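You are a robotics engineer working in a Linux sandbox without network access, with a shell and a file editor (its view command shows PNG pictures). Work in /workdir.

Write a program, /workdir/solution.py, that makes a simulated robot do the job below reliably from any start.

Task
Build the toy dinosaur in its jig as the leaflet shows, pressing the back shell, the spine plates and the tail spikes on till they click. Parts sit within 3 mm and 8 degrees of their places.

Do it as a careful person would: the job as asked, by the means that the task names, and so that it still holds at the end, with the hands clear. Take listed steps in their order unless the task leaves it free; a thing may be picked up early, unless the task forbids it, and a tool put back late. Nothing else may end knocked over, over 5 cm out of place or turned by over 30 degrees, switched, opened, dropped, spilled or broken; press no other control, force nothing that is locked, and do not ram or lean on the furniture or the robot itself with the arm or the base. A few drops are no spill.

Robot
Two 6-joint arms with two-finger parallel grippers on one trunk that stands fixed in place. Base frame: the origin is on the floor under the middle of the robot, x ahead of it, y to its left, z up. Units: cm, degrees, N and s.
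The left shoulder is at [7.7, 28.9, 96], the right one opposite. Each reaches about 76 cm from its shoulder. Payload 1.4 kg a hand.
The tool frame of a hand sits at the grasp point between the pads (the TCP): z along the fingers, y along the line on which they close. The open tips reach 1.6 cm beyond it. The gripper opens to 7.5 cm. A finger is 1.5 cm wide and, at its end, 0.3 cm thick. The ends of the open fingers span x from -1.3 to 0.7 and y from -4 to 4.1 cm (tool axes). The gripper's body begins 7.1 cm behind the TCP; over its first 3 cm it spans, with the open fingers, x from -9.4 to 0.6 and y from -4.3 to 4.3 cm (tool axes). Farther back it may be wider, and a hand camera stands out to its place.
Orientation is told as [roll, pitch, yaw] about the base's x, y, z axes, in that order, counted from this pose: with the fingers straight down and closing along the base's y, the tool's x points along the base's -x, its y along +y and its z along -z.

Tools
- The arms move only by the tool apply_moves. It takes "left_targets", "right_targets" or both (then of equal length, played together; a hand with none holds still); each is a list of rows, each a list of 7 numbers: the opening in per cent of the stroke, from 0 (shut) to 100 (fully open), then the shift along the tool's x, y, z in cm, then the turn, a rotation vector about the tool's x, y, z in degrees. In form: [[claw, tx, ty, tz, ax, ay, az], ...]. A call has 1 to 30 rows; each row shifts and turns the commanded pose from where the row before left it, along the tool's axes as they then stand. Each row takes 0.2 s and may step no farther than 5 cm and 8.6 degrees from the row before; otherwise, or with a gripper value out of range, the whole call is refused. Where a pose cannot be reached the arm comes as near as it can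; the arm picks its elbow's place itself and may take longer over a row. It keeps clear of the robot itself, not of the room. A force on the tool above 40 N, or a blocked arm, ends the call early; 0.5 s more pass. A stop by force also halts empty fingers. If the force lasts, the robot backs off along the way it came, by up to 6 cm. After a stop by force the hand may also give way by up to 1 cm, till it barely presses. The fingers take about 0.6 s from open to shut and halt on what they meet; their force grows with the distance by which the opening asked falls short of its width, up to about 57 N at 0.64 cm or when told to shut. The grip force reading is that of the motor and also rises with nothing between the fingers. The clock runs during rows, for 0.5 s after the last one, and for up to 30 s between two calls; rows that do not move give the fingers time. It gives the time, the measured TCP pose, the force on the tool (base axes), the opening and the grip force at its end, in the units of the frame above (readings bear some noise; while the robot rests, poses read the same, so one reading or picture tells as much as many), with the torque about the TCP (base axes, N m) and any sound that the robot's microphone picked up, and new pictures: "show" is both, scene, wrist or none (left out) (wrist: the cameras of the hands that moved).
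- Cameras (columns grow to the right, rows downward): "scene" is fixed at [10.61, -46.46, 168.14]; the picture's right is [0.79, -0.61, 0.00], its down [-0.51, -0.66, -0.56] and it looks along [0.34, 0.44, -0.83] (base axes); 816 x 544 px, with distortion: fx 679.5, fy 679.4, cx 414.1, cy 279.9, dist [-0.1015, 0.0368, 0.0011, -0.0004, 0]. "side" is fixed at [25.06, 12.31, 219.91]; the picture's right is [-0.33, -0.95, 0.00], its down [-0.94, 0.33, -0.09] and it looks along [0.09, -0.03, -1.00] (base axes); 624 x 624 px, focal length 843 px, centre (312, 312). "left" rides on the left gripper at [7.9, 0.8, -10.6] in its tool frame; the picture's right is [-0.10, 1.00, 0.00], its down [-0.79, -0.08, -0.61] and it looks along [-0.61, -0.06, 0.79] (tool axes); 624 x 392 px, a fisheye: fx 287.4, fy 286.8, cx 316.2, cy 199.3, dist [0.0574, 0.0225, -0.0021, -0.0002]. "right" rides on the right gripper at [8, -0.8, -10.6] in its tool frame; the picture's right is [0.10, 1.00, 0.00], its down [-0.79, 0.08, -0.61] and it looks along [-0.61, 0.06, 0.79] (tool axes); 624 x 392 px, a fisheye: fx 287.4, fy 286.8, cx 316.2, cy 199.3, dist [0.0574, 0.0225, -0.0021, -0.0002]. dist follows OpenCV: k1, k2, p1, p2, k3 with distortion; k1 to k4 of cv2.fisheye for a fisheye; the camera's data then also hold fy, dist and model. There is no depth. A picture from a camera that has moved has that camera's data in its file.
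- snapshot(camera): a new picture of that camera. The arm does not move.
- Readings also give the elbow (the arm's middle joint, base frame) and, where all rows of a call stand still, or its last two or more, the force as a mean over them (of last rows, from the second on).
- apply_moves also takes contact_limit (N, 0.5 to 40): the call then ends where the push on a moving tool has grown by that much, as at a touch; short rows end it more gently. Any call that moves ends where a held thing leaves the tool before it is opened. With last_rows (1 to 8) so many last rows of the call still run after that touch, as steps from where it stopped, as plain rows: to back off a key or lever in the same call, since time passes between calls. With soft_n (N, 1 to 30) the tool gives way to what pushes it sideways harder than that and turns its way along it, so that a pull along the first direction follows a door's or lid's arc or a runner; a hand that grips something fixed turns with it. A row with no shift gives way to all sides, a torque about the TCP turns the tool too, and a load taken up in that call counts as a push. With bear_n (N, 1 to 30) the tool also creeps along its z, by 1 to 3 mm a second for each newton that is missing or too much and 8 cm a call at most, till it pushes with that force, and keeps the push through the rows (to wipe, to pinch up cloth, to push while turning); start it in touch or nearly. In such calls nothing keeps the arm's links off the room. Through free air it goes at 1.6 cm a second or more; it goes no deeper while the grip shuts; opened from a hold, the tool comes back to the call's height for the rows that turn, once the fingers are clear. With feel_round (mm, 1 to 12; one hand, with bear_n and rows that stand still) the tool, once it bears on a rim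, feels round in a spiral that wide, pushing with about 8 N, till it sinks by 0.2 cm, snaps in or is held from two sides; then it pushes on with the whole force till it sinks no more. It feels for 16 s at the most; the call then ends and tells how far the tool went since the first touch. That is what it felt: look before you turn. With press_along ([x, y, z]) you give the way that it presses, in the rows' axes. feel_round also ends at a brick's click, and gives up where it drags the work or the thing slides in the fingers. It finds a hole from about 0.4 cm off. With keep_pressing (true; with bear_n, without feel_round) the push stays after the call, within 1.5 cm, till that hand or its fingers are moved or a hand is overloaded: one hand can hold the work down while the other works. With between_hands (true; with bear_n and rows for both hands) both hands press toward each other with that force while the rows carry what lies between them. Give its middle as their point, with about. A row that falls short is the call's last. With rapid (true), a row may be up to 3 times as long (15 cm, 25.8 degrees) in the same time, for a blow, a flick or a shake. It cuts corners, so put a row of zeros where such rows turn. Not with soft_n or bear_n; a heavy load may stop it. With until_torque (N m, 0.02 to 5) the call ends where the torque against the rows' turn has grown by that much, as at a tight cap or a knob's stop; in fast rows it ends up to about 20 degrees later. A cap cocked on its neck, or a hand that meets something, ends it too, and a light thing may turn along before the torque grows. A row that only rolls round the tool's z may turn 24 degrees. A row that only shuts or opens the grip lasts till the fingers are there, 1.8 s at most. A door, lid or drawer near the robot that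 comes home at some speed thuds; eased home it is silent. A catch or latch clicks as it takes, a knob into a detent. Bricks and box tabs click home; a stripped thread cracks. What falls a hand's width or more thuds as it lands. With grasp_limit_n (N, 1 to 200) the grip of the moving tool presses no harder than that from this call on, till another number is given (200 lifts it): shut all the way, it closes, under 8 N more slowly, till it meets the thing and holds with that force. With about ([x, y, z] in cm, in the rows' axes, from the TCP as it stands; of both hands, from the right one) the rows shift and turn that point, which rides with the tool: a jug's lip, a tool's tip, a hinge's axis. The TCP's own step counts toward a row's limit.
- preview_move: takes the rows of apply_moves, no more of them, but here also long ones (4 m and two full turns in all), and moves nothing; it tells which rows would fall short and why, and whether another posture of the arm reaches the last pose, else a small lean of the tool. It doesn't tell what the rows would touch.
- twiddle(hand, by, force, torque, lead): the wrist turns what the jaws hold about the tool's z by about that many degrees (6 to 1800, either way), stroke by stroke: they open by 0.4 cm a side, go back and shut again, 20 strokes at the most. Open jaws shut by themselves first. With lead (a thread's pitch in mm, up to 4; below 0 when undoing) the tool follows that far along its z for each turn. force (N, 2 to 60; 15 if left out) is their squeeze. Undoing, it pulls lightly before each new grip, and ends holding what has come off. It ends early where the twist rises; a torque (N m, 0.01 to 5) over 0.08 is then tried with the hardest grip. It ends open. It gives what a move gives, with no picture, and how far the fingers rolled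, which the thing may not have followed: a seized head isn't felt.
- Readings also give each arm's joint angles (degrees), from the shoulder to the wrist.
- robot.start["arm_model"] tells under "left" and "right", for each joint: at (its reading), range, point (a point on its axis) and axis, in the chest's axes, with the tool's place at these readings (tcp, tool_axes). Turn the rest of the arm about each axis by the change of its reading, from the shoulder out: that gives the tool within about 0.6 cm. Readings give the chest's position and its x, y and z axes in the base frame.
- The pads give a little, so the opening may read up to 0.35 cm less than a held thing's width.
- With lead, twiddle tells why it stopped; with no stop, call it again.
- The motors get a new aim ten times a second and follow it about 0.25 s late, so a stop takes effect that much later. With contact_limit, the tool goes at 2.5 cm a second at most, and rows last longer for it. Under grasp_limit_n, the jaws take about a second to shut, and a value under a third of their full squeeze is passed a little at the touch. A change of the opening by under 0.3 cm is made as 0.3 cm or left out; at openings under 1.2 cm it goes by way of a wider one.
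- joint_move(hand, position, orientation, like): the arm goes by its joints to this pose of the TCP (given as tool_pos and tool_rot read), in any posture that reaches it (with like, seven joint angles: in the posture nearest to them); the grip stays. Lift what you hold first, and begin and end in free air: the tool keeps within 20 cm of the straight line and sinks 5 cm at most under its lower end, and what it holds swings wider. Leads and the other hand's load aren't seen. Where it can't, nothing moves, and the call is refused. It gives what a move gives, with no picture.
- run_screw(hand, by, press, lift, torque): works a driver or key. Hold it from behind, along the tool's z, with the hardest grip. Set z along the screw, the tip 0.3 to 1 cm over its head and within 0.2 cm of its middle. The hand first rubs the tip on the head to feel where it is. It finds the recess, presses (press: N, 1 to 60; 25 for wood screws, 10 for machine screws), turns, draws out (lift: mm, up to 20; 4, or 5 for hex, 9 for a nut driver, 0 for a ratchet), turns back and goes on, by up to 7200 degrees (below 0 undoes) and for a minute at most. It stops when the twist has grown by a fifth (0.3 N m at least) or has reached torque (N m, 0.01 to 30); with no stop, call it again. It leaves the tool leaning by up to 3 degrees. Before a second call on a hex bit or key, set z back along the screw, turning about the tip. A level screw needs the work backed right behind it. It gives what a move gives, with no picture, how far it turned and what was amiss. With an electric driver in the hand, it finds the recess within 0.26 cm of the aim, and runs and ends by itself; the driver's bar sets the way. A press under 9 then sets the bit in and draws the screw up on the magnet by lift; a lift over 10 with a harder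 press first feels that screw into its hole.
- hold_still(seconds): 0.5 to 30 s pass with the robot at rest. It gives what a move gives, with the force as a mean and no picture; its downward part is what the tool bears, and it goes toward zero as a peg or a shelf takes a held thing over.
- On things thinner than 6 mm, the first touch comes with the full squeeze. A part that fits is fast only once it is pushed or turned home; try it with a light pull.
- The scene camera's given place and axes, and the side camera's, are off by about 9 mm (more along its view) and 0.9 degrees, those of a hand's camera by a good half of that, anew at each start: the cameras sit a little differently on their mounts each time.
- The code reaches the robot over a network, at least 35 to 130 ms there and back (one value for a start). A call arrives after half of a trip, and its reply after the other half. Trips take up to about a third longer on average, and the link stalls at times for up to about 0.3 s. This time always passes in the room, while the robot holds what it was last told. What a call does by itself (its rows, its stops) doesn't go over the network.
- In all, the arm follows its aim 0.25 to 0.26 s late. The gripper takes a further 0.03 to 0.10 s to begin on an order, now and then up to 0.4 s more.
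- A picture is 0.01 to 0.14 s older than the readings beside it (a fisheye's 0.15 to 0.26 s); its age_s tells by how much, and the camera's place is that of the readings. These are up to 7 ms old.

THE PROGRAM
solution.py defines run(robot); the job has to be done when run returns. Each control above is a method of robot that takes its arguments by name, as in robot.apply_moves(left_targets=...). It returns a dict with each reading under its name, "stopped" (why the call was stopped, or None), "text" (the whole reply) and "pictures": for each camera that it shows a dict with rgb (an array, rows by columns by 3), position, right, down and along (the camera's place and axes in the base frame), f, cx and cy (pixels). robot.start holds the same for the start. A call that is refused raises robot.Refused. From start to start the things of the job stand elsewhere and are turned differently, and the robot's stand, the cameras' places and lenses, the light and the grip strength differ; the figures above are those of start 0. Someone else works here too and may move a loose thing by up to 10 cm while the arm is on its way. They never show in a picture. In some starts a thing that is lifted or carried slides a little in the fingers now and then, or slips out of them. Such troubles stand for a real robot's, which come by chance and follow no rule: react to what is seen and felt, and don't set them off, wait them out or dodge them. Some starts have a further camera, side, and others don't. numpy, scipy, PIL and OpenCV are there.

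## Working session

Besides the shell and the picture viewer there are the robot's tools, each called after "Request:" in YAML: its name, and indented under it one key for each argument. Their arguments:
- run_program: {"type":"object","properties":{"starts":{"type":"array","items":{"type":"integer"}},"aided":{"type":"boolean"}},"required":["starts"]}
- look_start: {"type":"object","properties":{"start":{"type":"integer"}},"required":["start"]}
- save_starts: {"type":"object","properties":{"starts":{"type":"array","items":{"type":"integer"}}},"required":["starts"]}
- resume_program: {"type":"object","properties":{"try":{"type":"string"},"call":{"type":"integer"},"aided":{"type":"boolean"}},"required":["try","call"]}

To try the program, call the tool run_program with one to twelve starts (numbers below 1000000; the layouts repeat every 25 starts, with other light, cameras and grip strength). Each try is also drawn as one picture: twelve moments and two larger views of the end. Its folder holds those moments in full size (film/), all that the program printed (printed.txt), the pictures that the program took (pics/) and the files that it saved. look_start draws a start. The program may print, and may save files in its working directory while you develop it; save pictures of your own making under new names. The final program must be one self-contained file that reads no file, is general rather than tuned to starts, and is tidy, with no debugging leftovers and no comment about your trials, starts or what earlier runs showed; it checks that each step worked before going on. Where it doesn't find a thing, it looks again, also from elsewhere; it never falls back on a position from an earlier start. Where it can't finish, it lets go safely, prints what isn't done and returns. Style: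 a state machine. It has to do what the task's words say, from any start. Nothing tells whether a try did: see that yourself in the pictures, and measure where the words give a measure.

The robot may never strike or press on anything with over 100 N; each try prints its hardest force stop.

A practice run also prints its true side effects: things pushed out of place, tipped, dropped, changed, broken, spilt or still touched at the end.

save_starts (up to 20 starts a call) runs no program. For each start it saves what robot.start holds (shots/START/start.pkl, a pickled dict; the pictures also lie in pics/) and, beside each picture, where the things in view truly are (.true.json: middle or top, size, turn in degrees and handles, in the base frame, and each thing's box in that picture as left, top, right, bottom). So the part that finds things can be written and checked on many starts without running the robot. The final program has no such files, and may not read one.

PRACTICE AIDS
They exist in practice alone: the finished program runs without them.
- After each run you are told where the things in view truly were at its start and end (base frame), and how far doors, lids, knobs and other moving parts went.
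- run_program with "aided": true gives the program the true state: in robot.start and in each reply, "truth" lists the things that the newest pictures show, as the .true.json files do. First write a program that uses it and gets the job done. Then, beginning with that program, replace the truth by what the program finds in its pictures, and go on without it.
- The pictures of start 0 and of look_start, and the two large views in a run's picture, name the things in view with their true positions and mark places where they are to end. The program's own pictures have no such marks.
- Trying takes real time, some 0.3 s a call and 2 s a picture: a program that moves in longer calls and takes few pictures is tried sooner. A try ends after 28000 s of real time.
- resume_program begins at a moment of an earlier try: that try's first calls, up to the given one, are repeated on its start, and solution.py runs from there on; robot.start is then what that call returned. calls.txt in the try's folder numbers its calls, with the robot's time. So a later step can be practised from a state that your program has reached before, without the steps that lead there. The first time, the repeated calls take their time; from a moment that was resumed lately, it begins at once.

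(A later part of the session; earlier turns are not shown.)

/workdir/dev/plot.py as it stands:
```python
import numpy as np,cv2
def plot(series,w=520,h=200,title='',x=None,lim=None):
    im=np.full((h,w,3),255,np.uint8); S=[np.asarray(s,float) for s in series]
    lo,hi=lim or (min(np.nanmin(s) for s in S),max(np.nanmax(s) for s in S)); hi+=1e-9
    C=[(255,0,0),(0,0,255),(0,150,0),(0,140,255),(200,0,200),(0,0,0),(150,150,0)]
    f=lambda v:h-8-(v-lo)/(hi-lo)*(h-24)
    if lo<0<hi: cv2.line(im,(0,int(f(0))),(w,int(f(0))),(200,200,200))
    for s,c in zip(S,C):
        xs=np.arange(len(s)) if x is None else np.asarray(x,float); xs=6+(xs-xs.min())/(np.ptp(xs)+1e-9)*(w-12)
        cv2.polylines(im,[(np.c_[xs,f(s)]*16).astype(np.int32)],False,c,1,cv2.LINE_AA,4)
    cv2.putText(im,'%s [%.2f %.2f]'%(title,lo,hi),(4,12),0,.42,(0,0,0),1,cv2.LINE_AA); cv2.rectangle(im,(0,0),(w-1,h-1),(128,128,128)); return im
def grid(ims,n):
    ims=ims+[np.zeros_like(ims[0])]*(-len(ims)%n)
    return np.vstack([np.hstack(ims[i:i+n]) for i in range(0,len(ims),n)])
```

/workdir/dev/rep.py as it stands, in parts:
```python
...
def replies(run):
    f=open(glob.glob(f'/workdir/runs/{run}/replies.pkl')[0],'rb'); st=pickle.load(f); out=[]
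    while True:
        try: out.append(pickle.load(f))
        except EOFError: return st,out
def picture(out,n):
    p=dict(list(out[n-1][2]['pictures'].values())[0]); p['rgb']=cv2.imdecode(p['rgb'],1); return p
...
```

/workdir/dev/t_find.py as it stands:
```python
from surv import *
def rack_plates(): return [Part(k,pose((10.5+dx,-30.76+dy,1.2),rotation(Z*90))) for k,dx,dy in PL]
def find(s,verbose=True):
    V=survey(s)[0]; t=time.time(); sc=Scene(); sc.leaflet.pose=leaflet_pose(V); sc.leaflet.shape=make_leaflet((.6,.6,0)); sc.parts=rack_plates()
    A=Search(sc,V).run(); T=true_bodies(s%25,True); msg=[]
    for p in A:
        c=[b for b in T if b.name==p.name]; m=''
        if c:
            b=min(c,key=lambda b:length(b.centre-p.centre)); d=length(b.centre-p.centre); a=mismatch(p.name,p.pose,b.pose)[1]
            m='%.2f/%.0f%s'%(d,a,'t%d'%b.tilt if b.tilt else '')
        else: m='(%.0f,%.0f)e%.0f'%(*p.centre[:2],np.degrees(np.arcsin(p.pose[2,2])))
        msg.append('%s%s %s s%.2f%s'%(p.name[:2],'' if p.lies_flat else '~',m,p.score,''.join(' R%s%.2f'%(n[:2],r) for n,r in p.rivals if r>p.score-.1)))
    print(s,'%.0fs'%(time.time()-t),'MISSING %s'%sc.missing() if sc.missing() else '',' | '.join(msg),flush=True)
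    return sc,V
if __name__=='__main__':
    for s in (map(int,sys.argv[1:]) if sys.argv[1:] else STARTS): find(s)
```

View /workdir/v/a.png

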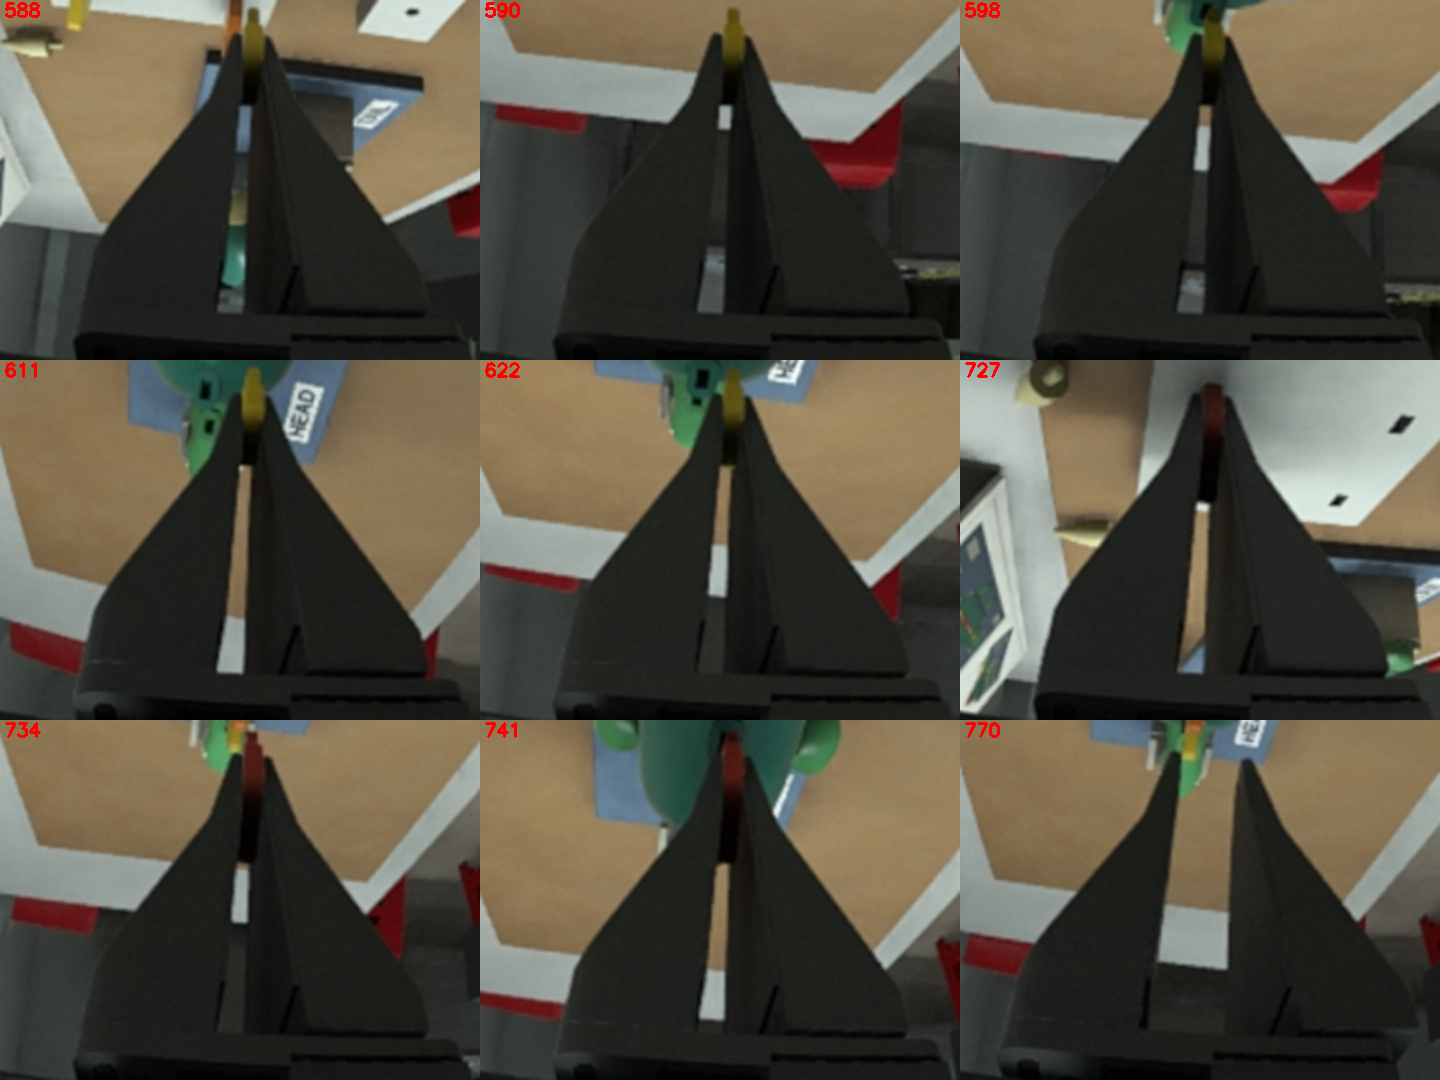

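```bash
cd /workdir/dev && cat > crop.py <<'E'
from rep import *
from plot import grid
run,off=sys.argv[1],int(sys.argv[2]); x0,y0,x1,y1=map(int,sys.argv[3].split(',')); st,out=replies(run); ims=[]; s=480/(x1-x0)
for n in sys.argv[4:]:
    im=picture(out,int(n)-off)['rgb'][y0:y1,x0:x1,::-1]; im=(255*(im/255)**.75).astype(np.uint8)
    im=cv2.resize(im,None,fx=s,fy=s,interpolation=cv2.INTER_CUBIC).copy(); cv2.putText(im,n,(4,16),0,.6,(0,0,255),2); ims.append(im)
cv2.imwrite('/workdir/v/a.png',grid(ims,3))
E
python3 crop.py 022_start26 503 260,90,390,210 770 774 783 787 834 837 846; sed -n 150,185p ../runs/022_start26/log.txt | cut -c1-200; ls ../runs/022_start26 ../runs/022_start26/film
```

```text
846 872s  look#846 0.83 [-0.6 -0.1 0.2|0.0 0.1 -0.0] | large plate 0.58 [-0.6 -0.1 0.0|2.0 0.7 -3.7]
849 874s   lower -1,7,247 -1,7,207 12,0,157 -0,7,115 -8,0,62 -5,-3,33 0,-2,0 -1,1,51 4,4,34 4,0,18 -3,5,-6
849 874s   at grasp [-0.3 0.5 -0.6|-2.6 0.2 0.4]
850 876s   width 0.4 of 0.5 force 51.9
851 876s  look#851 0.84 [0.2 -0.0 0.2|0.0 -0.0 0.1] | large plate 0.41 [-0.3 -0.5 0.0|-1.3 -0.7 0.4]
851 876s   grasp [-0.7 -0.3 -0.7|-0.8 1.3 -0.3] glimpse 0.42 [0.3 0.0 -0.3|0.2 0.6 -0.1]
856 880s  look#856 0.85 [0.2 0.2 -0.2|0.0 -0.0 -0.1]
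856 880s   held 0.45 [0.6 -0.0 2.1|-0.1 -4.5 0.0] w 0.4
856 880s STATE deliver cpu 12
858 883s  look#858 0.86 [0.1 -0.0 0.3|-0.1 -0.0 0.0] | back 0.54 [0.0 0.0 0.0|0.0 0.0 0.0]
858 883s   held 0.48 [-0.6 0.0 -0.1|0.6 -2.0 -0.3] w 0.4
866 890s  look#866 0.87 [-0.3 0.3 -0.1|0.1 0.0 0.0] | back 0.45 [0.0 0.0 0.0|0.0 0.0 0.0]
866 890s   held 0.74 [-1.2 0.2 -4.6|1.5 -13.9 -0.3] w 0.4
873 895s   enter -10,6,35 -9,2,8 -13,7,8 -7,3,-1 | -12,-51,91 14,-37,66 8,-26,40 8,-15,27 8,-14,26 3,-10,22 8,-13,24 13,-9,24 > 96 [1.2 -0.8 9.6|-12.3 0.5 -0.2] [-0.3   0.5  -0.49]
878 900s  look#878 0.86 [0.3 -0.4 -0.0|-0.1 -0.1 0.0] | back 0.55 [0.0 0.0 0.0|0.0 0.0 0.0]
878 900s   held 0.76 [1.8 0.1 -2.6|1.0 -2.1 0.3] w 0.4
886 906s  look#886 0.85 [-0.0 -0.1 -0.0|-0.0 0.0 -0.0] | back 0.59 [0.0 0.0 0.0|0.0 0.0 0.0]
886 906s   held 0.70 [1.3 0.1 -2.0|0.5 -0.4 0.8] w 0.4
889 909s   enter 8,-8,62 2,-4,18 -3,3,2 | -4,2,42 -3,2,40 -2,3,39 2,8,38 > 110 [0.1 0.9 11.0|0.7 -0.3 -0.3] [ 0.04 -0.14 -0.57]
894 913s  look#894 0.85 [0.1 -0.4 -0.5|-0.1 -0.0 0.0] | back 0.59 [0.0 0.0 0.0|0.0 0.0 0.0]
894 913s   held 0.75 [1.3 0.1 -1.8|0.4 0.6 0.8] w 0.4
904 921s  look#904 0.86 [0.2 -0.2 0.1|-0.0 -0.1 -0.1] | back 0.58 [0.0 0.0 0.0|0.0 0.0 0.0]
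904 921s   held 0.76 [1.2 0.1 -1.8|0.5 0.3 0.7] w 0.4
907 923s   enter -9,4,42 10,-9,19 3,1,7 2,1,4 1,-1,1 | 2,-5,43 3,-5,41 3,-3,38 4,-4,37 > 109 [0.3 0.7 10.9|-0.1 -0.0 0.1] [-0.2   0.14 -0.63]
912 928s  look#912 0.85 [0.1 -0.1 -0.6|-0.0 0.0 0.0] | back 0.56 [0.0 0.0 0.0|0.0 0.0 0.0]
912 928s   held 0.77 [1.2 0.0 -1.6|0.5 0.7 0.7] w 0.4
918 933s  look#918 0.86 [0.1 -0.2 0.3|-0.0 -0.1 0.0] | back 0.55 [0.0 0.0 0.0|0.0 0.0 0.0]
918 933s   held 0.75 [1.4 0.1 -2.1|0.5 -0.5 0.8] w 0.4
920 935s   enter -7,8,86 -3,1,36 -4,1,8 -5,3,2 | -8,7,69 -4,1,62 -2,-1,59 > 131 [-0.3 -1.0 13.1|-0.2 0.3 -0.5] [ 0.08  0.02 -0.57]
924 939s  look#924 0.85 [0.3 -0.1 -0.3|0.0 -0.0 -0.0] | back 0.57 [0.0 0.0 0.0|0.0 0.0 0.0]
924 939s   held 0.77 [1.0 0.0 -1.0|0.1 2.6 0.6] w 0.4
936 948s  look#936 0.86 [-0.4 -0.5 0.3|0.1 -0.0 -0.1] | back 0.58 [0.0 0.0 0.0|0.0 0.0 0.0]
936 948s   held 0.72 [0.9 0.1 -1.2|0.1 2.2 0.6] w 0.4
936 948s   enter 7,-6,72 4,-6,38 -1,-0,18 -0,-2,19 -1,-2,19 0,-3,19 4,2,17 4,1,20 4,1,19 | -1,-4,62 > 134 [-1.0 -0.8 13.4|0.8 -0.3 -0.3] [-0.06  0.02 -0.57]
940 952s  look#940 0.85 [0.2 -0.2 -0.5|-0.1 0.0 -0.0] | back 0.54 [0.0 0.0 0.0|0.0 0.0 0.0]
940 952s   held 0.78 [0.8 0.1 -0.7|0.1 3.0 0.4] w 0.4
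../runs/022_start26:
calls.txt
film
film.png
log.txt
pics
printed.txt
replies.pkl
solution.py
states.pkl

../runs/022_start26/film:
00_534s.png
01_596s.png
02_662s.png
03_734s.png
04_814s.png
05_902s.png
06_1000s.png
07_1109s.png
08_1229s.png
09_1363s.png
10_1512s.png
11_1636s.png
```

View /workdir/v/a.png

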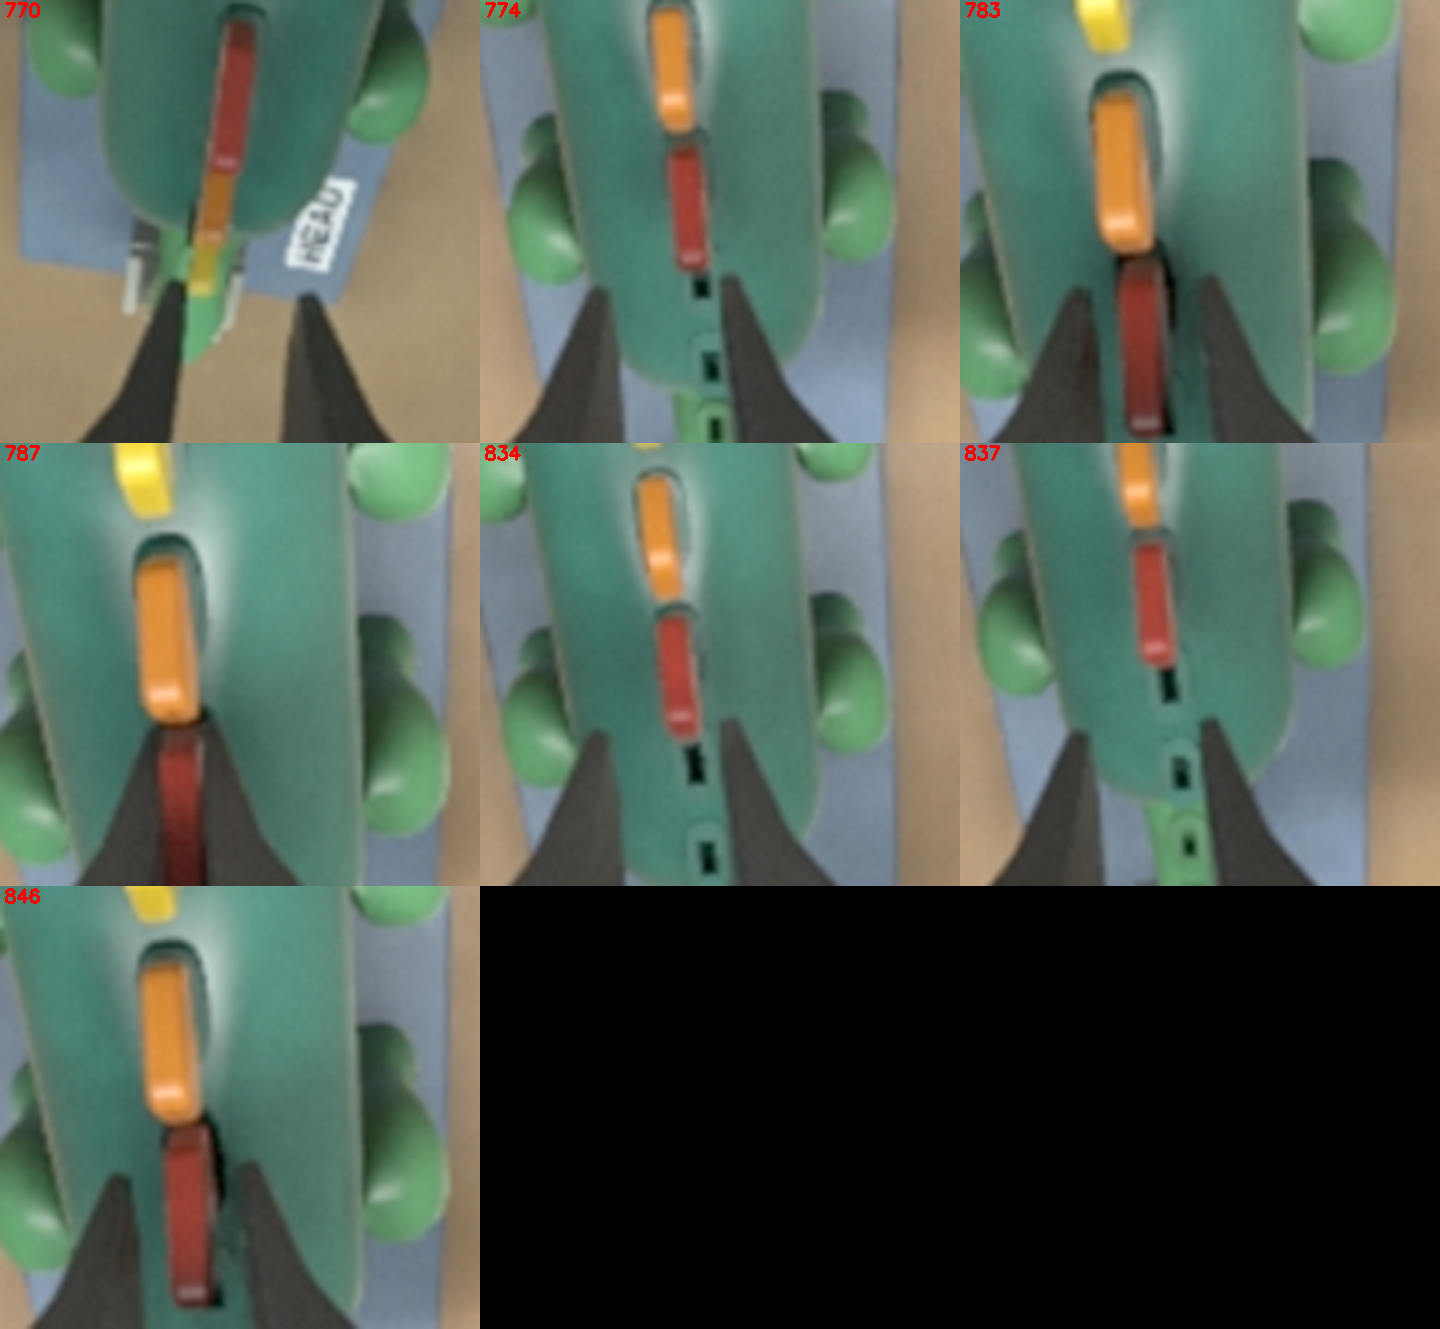

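```bash
cd /workdir && cat src/f_routes.py src/i_planning.py; cat dev/t_plan.py
```

```text
# ---------------------------------------------------------------- room and routes

def make_finger_points():
    """Points on the finger at +y, close together near its tip."""
    levels, points, z = np.array(FINGER_LEVELS)[::-1].T, [], FINGER_LEVELS[0][0]
    while z > levels[0, 0]:
        spacing = 0.3 + 0.13 * (FINGER_LEVELS[0][0] - z)
        back, inner, outer = (np.interp(z, levels[0], column) for column in levels[1:])
        points += [(x, y, z) for x in np.linspace(back, 0.45, int((0.45 - back) / spacing) + 2) for y in (inner, outer)]
        z -= spacing
    return np.array(points)


FINGER_POINTS = make_finger_points()
PALM_POINTS = np.array([(x, y, z) for x in np.linspace(-9.4, 0.7, 7) for y in np.linspace(-4.4, 4.4, 6)
                        for z in (-6.9, -11) if z > -7 or abs(y) > 4 or x < -9])
WRIST_POINTS = np.vstack([level(z, 3.2, 3.2, 2, 8, -4.4) for z in (-13, -16, -20)])


def hand_points(arm, opening, load=None):
    """Points on the hand, its camera and its load (tool frame), and the room that each needs."""
    finger = FINGER_POINTS + Y * opening / 2
    points = np.vstack([finger, finger * [1, -1, 1], PALM_POINTS, WRIST_POINTS])
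    needs = 0.07 * np.maximum(-points[:, 2], 0)
    rod = np.linspace(carry(arm.mount, -Z), (0, 0, -14), 5)
    carried = np.zeros((0, 3)) if load is None else load
    return np.vstack([points, rod, carried]), np.r_[needs, 2.0, np.full(4, 1.4), np.zeros(len(carried))]


def room(points, needs, bodies, limit=1.0):
    """For each set of points, the least gap between them and the table or the bodies, up to a limit."""
    gaps, reach = points[..., 2] - TABLE_Z, limit + needs.max()
    corners = box(*np.c_[points.min((0, 1)), points.max((0, 1))].ravel())
    for body in bodies:
        to_body, (low, high) = inverse(body.pose), body.shape.bounds + [[-reach], [reach]]
        span = carry(to_body, corners)
        if (span.max(0) > low).all() and (span.min(0) < high).all():
            local = carry(to_body, points)
            near = ((local > low) & (local < high)).all(-1)
            gaps[near] = np.minimum(gaps[near], body.shape.clearance(local[near], reach))
    return np.minimum((gaps - needs).min(1), limit)


def room_from_robot(arm, angles):
    """For each posture, the gap between the hand and the robot's beam, shoulder and upper arm."""
    tools, joints, _ = arm.chain.joints(angles)
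    hull = np.vstack([box(-0.4, 0.4, -4.1, 4.1, 1.6, 1.6)[::2], PALM.corners, WRIST_POINTS, arm.mount[:3, 3]])
    points = carry(tools, hull)
    beyond = np.abs(points - [0, 0, 81.2]) - [16.3, 44, 4.4]
    gaps = np.linalg.norm(np.maximum(beyond, 0), axis=-1) + np.minimum(beyond.max(-1), 0)
    for start, end, radius in ((joints[:, 0] - 4 * Z, joints[:, 0] + 4 * Z, 7.3), (joints[:, 1], joints[:, 2], 4.4)):
        offset, along = points - start[:, None], (end - start)[:, None]
        share = np.clip((offset * along).sum(-1) / (along * along).sum(-1), 0, 1)
        gaps = np.minimum(gaps, np.linalg.norm(offset - share[..., None] * along, axis=-1) - radius)
    gaps[:, -1] -= 1.2
    return gaps.min(1)


def room_for_arm(arm, angles, scene):
    """For each posture, the least gap of the links to the fixtures and of the hand to the robot."""
    links = arm.calibration.balls(angles)[:, LINK_BALLS]
    return np.minimum(room(links, BALL_RADII[LINK_BALLS], scene.fixtures, 5.0), room_from_robot(arm, angles))


def room_from_partner(arm, angles):
    own, other = arm.calibration.balls(angles), arm.partner.calibration.balls(arm.partner.angles)
    return (np.linalg.norm(own[:, :, None] - other, axis=-1) - BALL_RADII - BALL_RADII[:, None]).min((1, 2))


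def reach(arm, frames, scene):
    """Postures for poses in the world, and how awkward each is (inf where it is out of reach)."""
    angles, miss = arm.calibration.solve(frames)
    low, high = arm.chain.safe
    spare, gap = np.minimum(angles - low, high - angles), room_for_arm(arm, angles, scene)
    cost = (np.maximum(1 - spare / [10, 10, 25, 10, 20, 8], 0) ** 2).sum(1) + np.maximum(1 - gap / 3, 0) ** 2
    return angles, np.where((miss < 0.02) & (spare.min(1) > 0) & (gap > 0.6), cost, np.inf)


def find_route(arm, goal, scene):
    """Postures that lead to the goal through free air, as low as is safe; or None."""
    load = None if arm.held is None else carry(arm.grasp, arm.held.shape.skin)
    points, needs = hand_points(arm, max(arm.opening, arm.width), load)
    ends, bodies = np.array([arm.angles, goal]), scene.bodies(arm.held)

    def gaps(postures):
        return np.min([room(carry(arm.calibration.tool(postures), points), needs, bodies, 2.0),
                       room_for_arm(arm, postures, scene) + 0.8, room_from_partner(arm, postures)], axis=0)

    def clear(route):
        marks = carry(arm.chain.forward(route), [(0, 0, 0), (9, 0, -10), (-9, 0, -10)])
        counts = np.linalg.norm(np.diff(marks, axis=0), axis=2).max(1) / 1.2 + 2
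        path = np.vstack([np.linspace(a, b, int(n)) for a, b, n in zip(route, route[1:], counts)])
        away = np.linalg.norm(arm.chain.forward(path)[:, None, :3, 3] - marks[[0, -1], 0], axis=2)
        wanted = np.minimum((end_gaps + 0.25 * away).min(1), 1.8)
        return all((gaps(path[k::3]) >= wanted[k::3]).all() for k in range(min(3, len(path))))

    end_gaps = np.minimum(gaps(ends), 1.4) - 0.3
    chance = np.random.default_rng(0)
    for attempt in range(80):
        lift = min(2.5 * attempt, 12.5) + chance.uniform(-12, 8) * (attempt > 5)
        shifts = Z * lift + chance.normal(0, 0.2 * attempt, (2, 3)) * [1, 1, 0.2] * (attempt > 5)
        frames = np.array([shifted(f, s) for f, s in zip(arm.chain.forward(ends), shifts)])
        route = np.vstack([ends[:1], arm.chain.solve(frames, ends, arm.chain.safe, 0.05)[0], ends[1:]])
        if clear(route):
            return route[1:]
    return None


def travel(arm, goal, scene):
    """Takes the arm to a posture by a free route. Returns whether it got there."""
    route = find_route(arm, goal, scene)
    return route is not None and arm.go(np.repeat(route, [2, 2, 1], axis=0))


def parking(arm, scene):
    """A folded posture, swung as far outward as the room allows."""
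    postures = np.array([[swing, -12, 108, 62, 90, 0] for swing in range(-30, 31, 10)], float)
    return postures[np.argmax(np.minimum(room_for_arm(arm, postures, scene), 4.0))]


def viewpoints(arm, target, distance, scene):
    """Free postures from which the camera sees a point, the steep and easy ones first."""
    outward = heading(target - carry(arm.calibration.base, arm.chain.points[0]))
    sight = carry(arm.mount, distance * unit([0, -0.15, 1]))
    yaws, pitches = np.array(list(itertools.product(range(-90, 91, 30), range(30, -41, -10)))).T
    frames = np.array([pose(target) @ turned(Z * (outward + yaw)) @ turned(Y * pitch) @ DOWN @ pose(-sight)
                       for yaw, pitch in zip(yaws, pitches)])
    angles, cost = reach(arm, frames, scene)
    points, needs = hand_points(arm, STROKE)
    free = np.minimum(room(carry(frames, points), needs, scene.bodies(), 2.5), room_for_arm(arm, angles, scene))
    cost += np.where(free < 2.5, np.inf, ((pitches - 30) / 25) ** 2 + (yaws / 70) ** 2)
    return [(cost[k], angles[k]) for k in np.argsort(cost) if np.isfinite(cost[k])]


# ---------------------------------------------------------------- grasps and plans

# Per kind of part, the ways to pinch it: (centre, closing axis, width, spots of the pad, penalty).
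# A spot of the pad is given by its x and its distance from the fingertip.
DEEP, SHALLOW = [(-0.1, 0.65)], [(0, 0.35)]
CORNERS = [(0.22, 0.16), (-0.22, 0.16)]
PINCHES = {
    "belly": [((x, 0, -0.6), Y, 5.4, DEEP, 0.15 * abs(x)) for x in (0, -1.5, 1.5)],
    "back": [((x, 0, 0.7), Y, 5.35, [(-0.1, 0.45)], 0.2 * abs(x)) for x in (0, -1, 1, -2.5, 2.5)],
    "leg": [((0.885, 0, 4.2), Y, 2.58, DEEP, 0), ((0.51, 0, 4.4), X, 2.52, SHALLOW, 0.5),
            *(((0.84, 0, 3.0), rotation(Z * angle) @ X, width, DEEP, 2.0)
              for angle, width in ((0, 1.7), (30, 2.0), (-30, 2.0), (90, 2.3)))],
    "head": [((2.9, 0, 1.3), Y, 1.95, DEEP, 0), ((1.2, 0, 1.3), Y, 2.2, DEEP, 0.4), ((4.9, 0, 1.12), Y, 2.14, SHALLOW, 0.8),
             ((4.6, 0, 1.12), Z, 2.2, DEEP, 2.0)],
    "tail": [((3.0, 0, 1.1), Y, 2.1, DEEP, 0), ((5.2, 0, 0.9), Y, 1.85, DEEP, 0.4), ((8.4, 0, 0.95), Y, 3.19, SHALLOW, 0.8),
             ((8.4, 0, 0.72), Z, 1.45, DEEP, 2.0)],
    "spike": [((0, 0, 0.68), Y, 1.2, SHALLOW, 0)],
    **{kind: [((0, 0, 1.05), Y, 0.5, DEEP, 0), ((0, 0, 0.466 * high[2]), X, 2 * high[0], SHALLOW + CORNERS, 1.5)]
       for kind in PLATES for high in [SHAPES[kind].bounds[1]]}}
FINGER_GAP = 0.45
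HOVER = 2.5
REGRASP_COST = 4.0
Move = collections.namedtuple("Move", "cost part arm grasp site pose")


class Grasp:
    """The tool's pose in a part's frame, and the width of the part there."""

    def __init__(self, frame, width, centre, penalty=0.0):
        self.frame, self.width, self.centre, self.penalty = frame, width, np.asarray(centre, float), penalty
        self.opening = min(max(width + 2 * FINGER_GAP, 1.5), STROKE)


@functools.cache
def grasps_of(kind):
    found, shape = [], SHAPES[kind]
    for centre, axis, width, spots, penalty in PINCHES[kind]:
        approach = -Z if abs(axis[2]) < 0.5 else X
        for (x, bite), way, tilt in itertools.product(spots, (1, -1), np.arange(0, 360, 7.5)):
            y, z = way * axis, rotation(axis * tilt) @ approach
            frame = pose(centre, np.c_[np.cross(y, z), y, z]) @ pose((-x, 0, bite - FINGER_LEVELS[0][0]))
            finger = FINGER_POINTS + Y * width / 2
            points = carry(frame, np.vstack([finger, finger * [1, -1, 1], PALM_POINTS]))
            if shape.clearance(points, 0).min() > -0.13:
                found.append(Grasp(frame, width, centre, penalty + 2 * max(0.3 - bite, 0)))
    return found


def pokes_of(kind):
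    """The poses of the shut fingers, in a part's frame, in which their tips rest on its top."""
    top, found = Z * SHAPES[kind].bounds[1, 2], []
    for yaw, pitch in itertools.product(range(0, 360, 15), range(-30, 31, 10)):
        edge = (-0.42 * np.sign(pitch), 0, FINGER_LEVELS[0][0])
        found.append(Grasp(pose(top) @ turned(Z * yaw) @ turned(Y * pitch) @ DOWN @ inverse(pose(edge)), 0, top))
    return found


def way_up(tool):
    """The steepest way out that lies in the plane of the pads."""
    return unit(Z - tool[2, 1] * tool[:3, 1])


def sunk_depth(part, frame, tool):
    """How far the fingertips reach below the top of the part."""
    return carry(frame, part.shape.corners)[:, 2].max() - carry(tool, FINGER_POINTS)[:, 2].min()


def hover_height(part, frame, grasp, site):
    """How far above its place the hand stands clear, with or without the part."""
    return max(sunk_depth(part, frame, frame @ grasp.frame), 0 if site is None else ENTRIES[part.name].clear) + HOVER


class Planner:
    """Finds the hand and the grasp that take a part to a site, by way of other places if need be."""

    def __init__(self, scene, arms, part, grasps=None):
        self.scene, self.arms, self.part = scene, arms, part
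        self.grasps = grasps or list(grasps_of(part.name))

    def costs(self, frame, site=None, among=True):
        """The cost of holding the part at a pose, per arm and grasp; inf where it can't be done."""
        tools = frame @ np.array([grasp.frame for grasp in self.grasps])
        lean, skew = np.degrees(np.arccos(np.clip(-tools[:, 2, 2], -1, 1))), np.degrees(np.arcsin(np.abs(tools[:, 2, 1]) - 1e-9))
        costs = np.where(among & (lean < 62) & (skew < 25), (lean / 45) ** 2 + (skew / 12) ** 2, np.inf) + np.zeros((2, 1))
        bodies = self.scene.bodies(self.part) + [Body(self.part.shape, frame)]
        for arm, cost in zip(self.arms, costs):
            for height in (0, 1):
                live = np.nonzero(np.isfinite(cost))[0]
                if len(live):
                    frames = [shifted(tools[k], height * way_up(tools[k]) * hover_height(self.part, frame, self.grasps[k], site))
                              for k in live]
                    cost[live] += reach(arm, np.array(frames), self.scene)[1] * (1.5 - height)
            for k in np.nonzero(np.isfinite(cost))[0]:
                cost[k] += self.grasps[k].penalty + self.tightness(arm, tools[k], self.grasps[k], bodies)
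        return costs

    def tightness(self, arm, tool, grasp, bodies):
        """The cost of the little room that the hand has at a grasp and on the way out of it."""
        points, needs = hand_points(arm, grasp.opening)
        lifts = way_up(tool) * np.array([0, 0.6, 1.3, 2.2, 3.4, 5])[:, None, None]
        gap = room(carry(tool, points) + lifts, needs, bodies, 0.35).min()
        if gap > -0.1:
            shut = room(carry(tool, hand_points(arm, grasp.width)[0])[None], needs, bodies[:-1], 0.35)[0]
            gap = min(gap, shut)
        return np.inf if gap < -0.04 else 2 * (1 - gap / 0.35) ** 2

    def poses_in(self, site):
        yaws = range(0, 360, 15) if self.part.name == "spike" else None
        return [site.pose @ twin for twin in (twins(self.part.name) if yaws is None else (turned(Z * yaw) for yaw in yaws))]

    def stops(self, target):
        """(site, poses) of the places where the part may be set down on its way, the nearest first."""
        if self.part.name in PLATES:
            spare = [site for site in self.scene.sites if site.takes(self.part.name) and site.kind != self.part.name]
            return [(site, [frame]) for site in spare for frame in self.poses_in(site)]
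        lying = turned(turn_onto(RESTS[self.part.name][0], -Z)) @ pose(-self.part.shape.centre)
        lying = shifted(lying, -Z * carry(lying, self.part.shape.corners)[:, 2].min())
        spots = np.array(list(itertools.product((-12.5, -10, -2, 4, 10.5), range(-44, 36, 4), [0])))
        spots = spots[np.argsort(np.linalg.norm(spots - (self.part.centre + 2 * target.pose[:3, 3]) / 3, axis=1))]
        found, others = [], [body for body in self.scene.bodies(self.part) if body.name != "mat"]
        for spot in spots:
            frames = np.array([pose(spot, rotation(Z * yaw)) @ lying for yaw in range(0, 360, 30)])
            skins = carry(frames, self.part.shape.skin[::3])
            on_mat = ((skins[..., :2] > np.add(MAT_EDGES[::2], 0.8)) & (skins[..., :2] < np.add(MAT_EDGES[1::2], -0.8))).all((1, 2))
            free = room(skins + Z * 0.01, np.zeros(1), others, 0.8) >= 0.8
            found += [(None, [frame]) for frame in frames[on_mat & free]]
        return found

    def plan(self, target, start):
        """The first move of the cheapest way, or None.

        start holds the cost of taking the part up, per arm and grasp.
        """
        def leg(costs, site, frame, more=0.0):
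            arm, grasp = np.unravel_index(np.argmin(start + costs), start.shape)
            return Move((start + costs).min() + more, self.part, self.arms[arm], self.grasps[grasp], site, frame)

        if not np.isfinite(start).any():
            return None
        frames = self.poses_in(target)
        ends = [self.costs(frame, target) for frame in frames]
        end = np.min(ends, axis=0)
        best = min((leg(costs, target, frame) for costs, frame in zip(ends, frames)), key=lambda way: way[0])
        bound = start.min() + end.min() + REGRASP_COST
        if best[0] > bound + 1:
            among = (start < start.min() + 3) | (end < end.min() + 3)
            stops, tried = self.stops(target), 0
            for site, (frame,) in stops:
                costs = self.costs(frame, site, among)
                best = min(best, leg(costs, site, frame, (costs + end).min() + REGRASP_COST), key=lambda way: way[0])
                tried += np.isfinite(best[0])
                if tried > 40:
                    break
            if not np.isfinite(best[0]) and np.isfinite(bound):
                stops = stops[::1 + len(stops) // 120]
                table = np.array([self.costs(frame, site) for site, (frame,) in stops])
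                last = (table + end).min((1, 2))
                for (site, (frame,)), costs in zip(stops, table):
                    more = ((table + costs).min((1, 2)) + last).min() + 2 * REGRASP_COST
                    best = min(best, leg(costs, site, frame, more), key=lambda way: way[0])
        return best if np.isfinite(best[0]) else None
from t_find import *
def load(s):
    lp,parts=pickle.load(open(f'scene{s}.pkl','rb')); sc=Scene(); sc.leaflet.pose=lp; sc.leaflet.shape=make_leaflet((.6,.6,0))
    sc.parts=rack_plates()
    for p in sc.parts:
        site=min((x for x in sc.sites if x.name=='rack'),key=lambda x:length(x.pose[:3,3]-p.pose[:3,3])); p.site=site; site.part=p
    sc.parts+=[Part(k,f) for k,f in parts]
    for p in sc.parts:
        if p.name=='spike':
            z=p.pose[:3,2]; x=unit(-Z+z[2]*z); p.pose=pose(p.pose[:3,3],np.c_[x,np.cross(z,x),z])
    arms=fake_arms(s)[0]; arms[0].partner,arms[1].partner=arms[1],arms[0]
    for a in arms: a.calibration.angles=parking(a,sc); a.calibration.flaws[1]*=0
    return sc,arms
def desc(tool):
    return 'l%.0f'%angle_between(tool[:3,2],-Z)
def sim(s):
    sc,arms=load(s); out=[]; T=time.time(); moves=0
    for step in sc.steps:
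        for site in step:
            loose=[p for p in sc.parts if p.name==site.kind and not (p.site and p.site.done)]
            if not loose: out.append('NONE '+site.kind); continue
            t=time.time(); plans=[]
            for p in loose:
                pl=Planner(sc,arms,p); st=pl.costs(p.pose,p.site); plans.append((st.min(),p))
            p=min(plans,key=lambda x:x[0])[1]; msg=site.kind[:2]+':'
            for hop in range(4):
                pl=Planner(sc,arms,p); st=pl.costs(p.pose,p.site); w=pl.plan(site,st)
                if w is None: msg+='FAIL(%s %s)'%('nopick' if not np.isfinite(st).any() else 'noway',p.centre.round()[:2]); w=(0,None,None,site,site.pose)
                else: msg+='%s%.1f'%(w[1].side[0],w[0]); moves+=1
                if p.site: p.site.part=None
                p.pose,p.site=w[4],w[3]
                if w[3]: w[3].part=p
                if w[3] is site: site.done=True; break
                msg+='>'
            out.append(msg+('[%.0fs]'%(time.time()-t) if time.time()-t>5 else ''))
    print(s,'moves',moves,'%.0fs'%(time.time()-T),' '.join(out),flush=True)
if __name__=='__main__':
    for s in (map(int,sys.argv[1:]) if sys.argv[1:] else STARTS): sim(s)
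```

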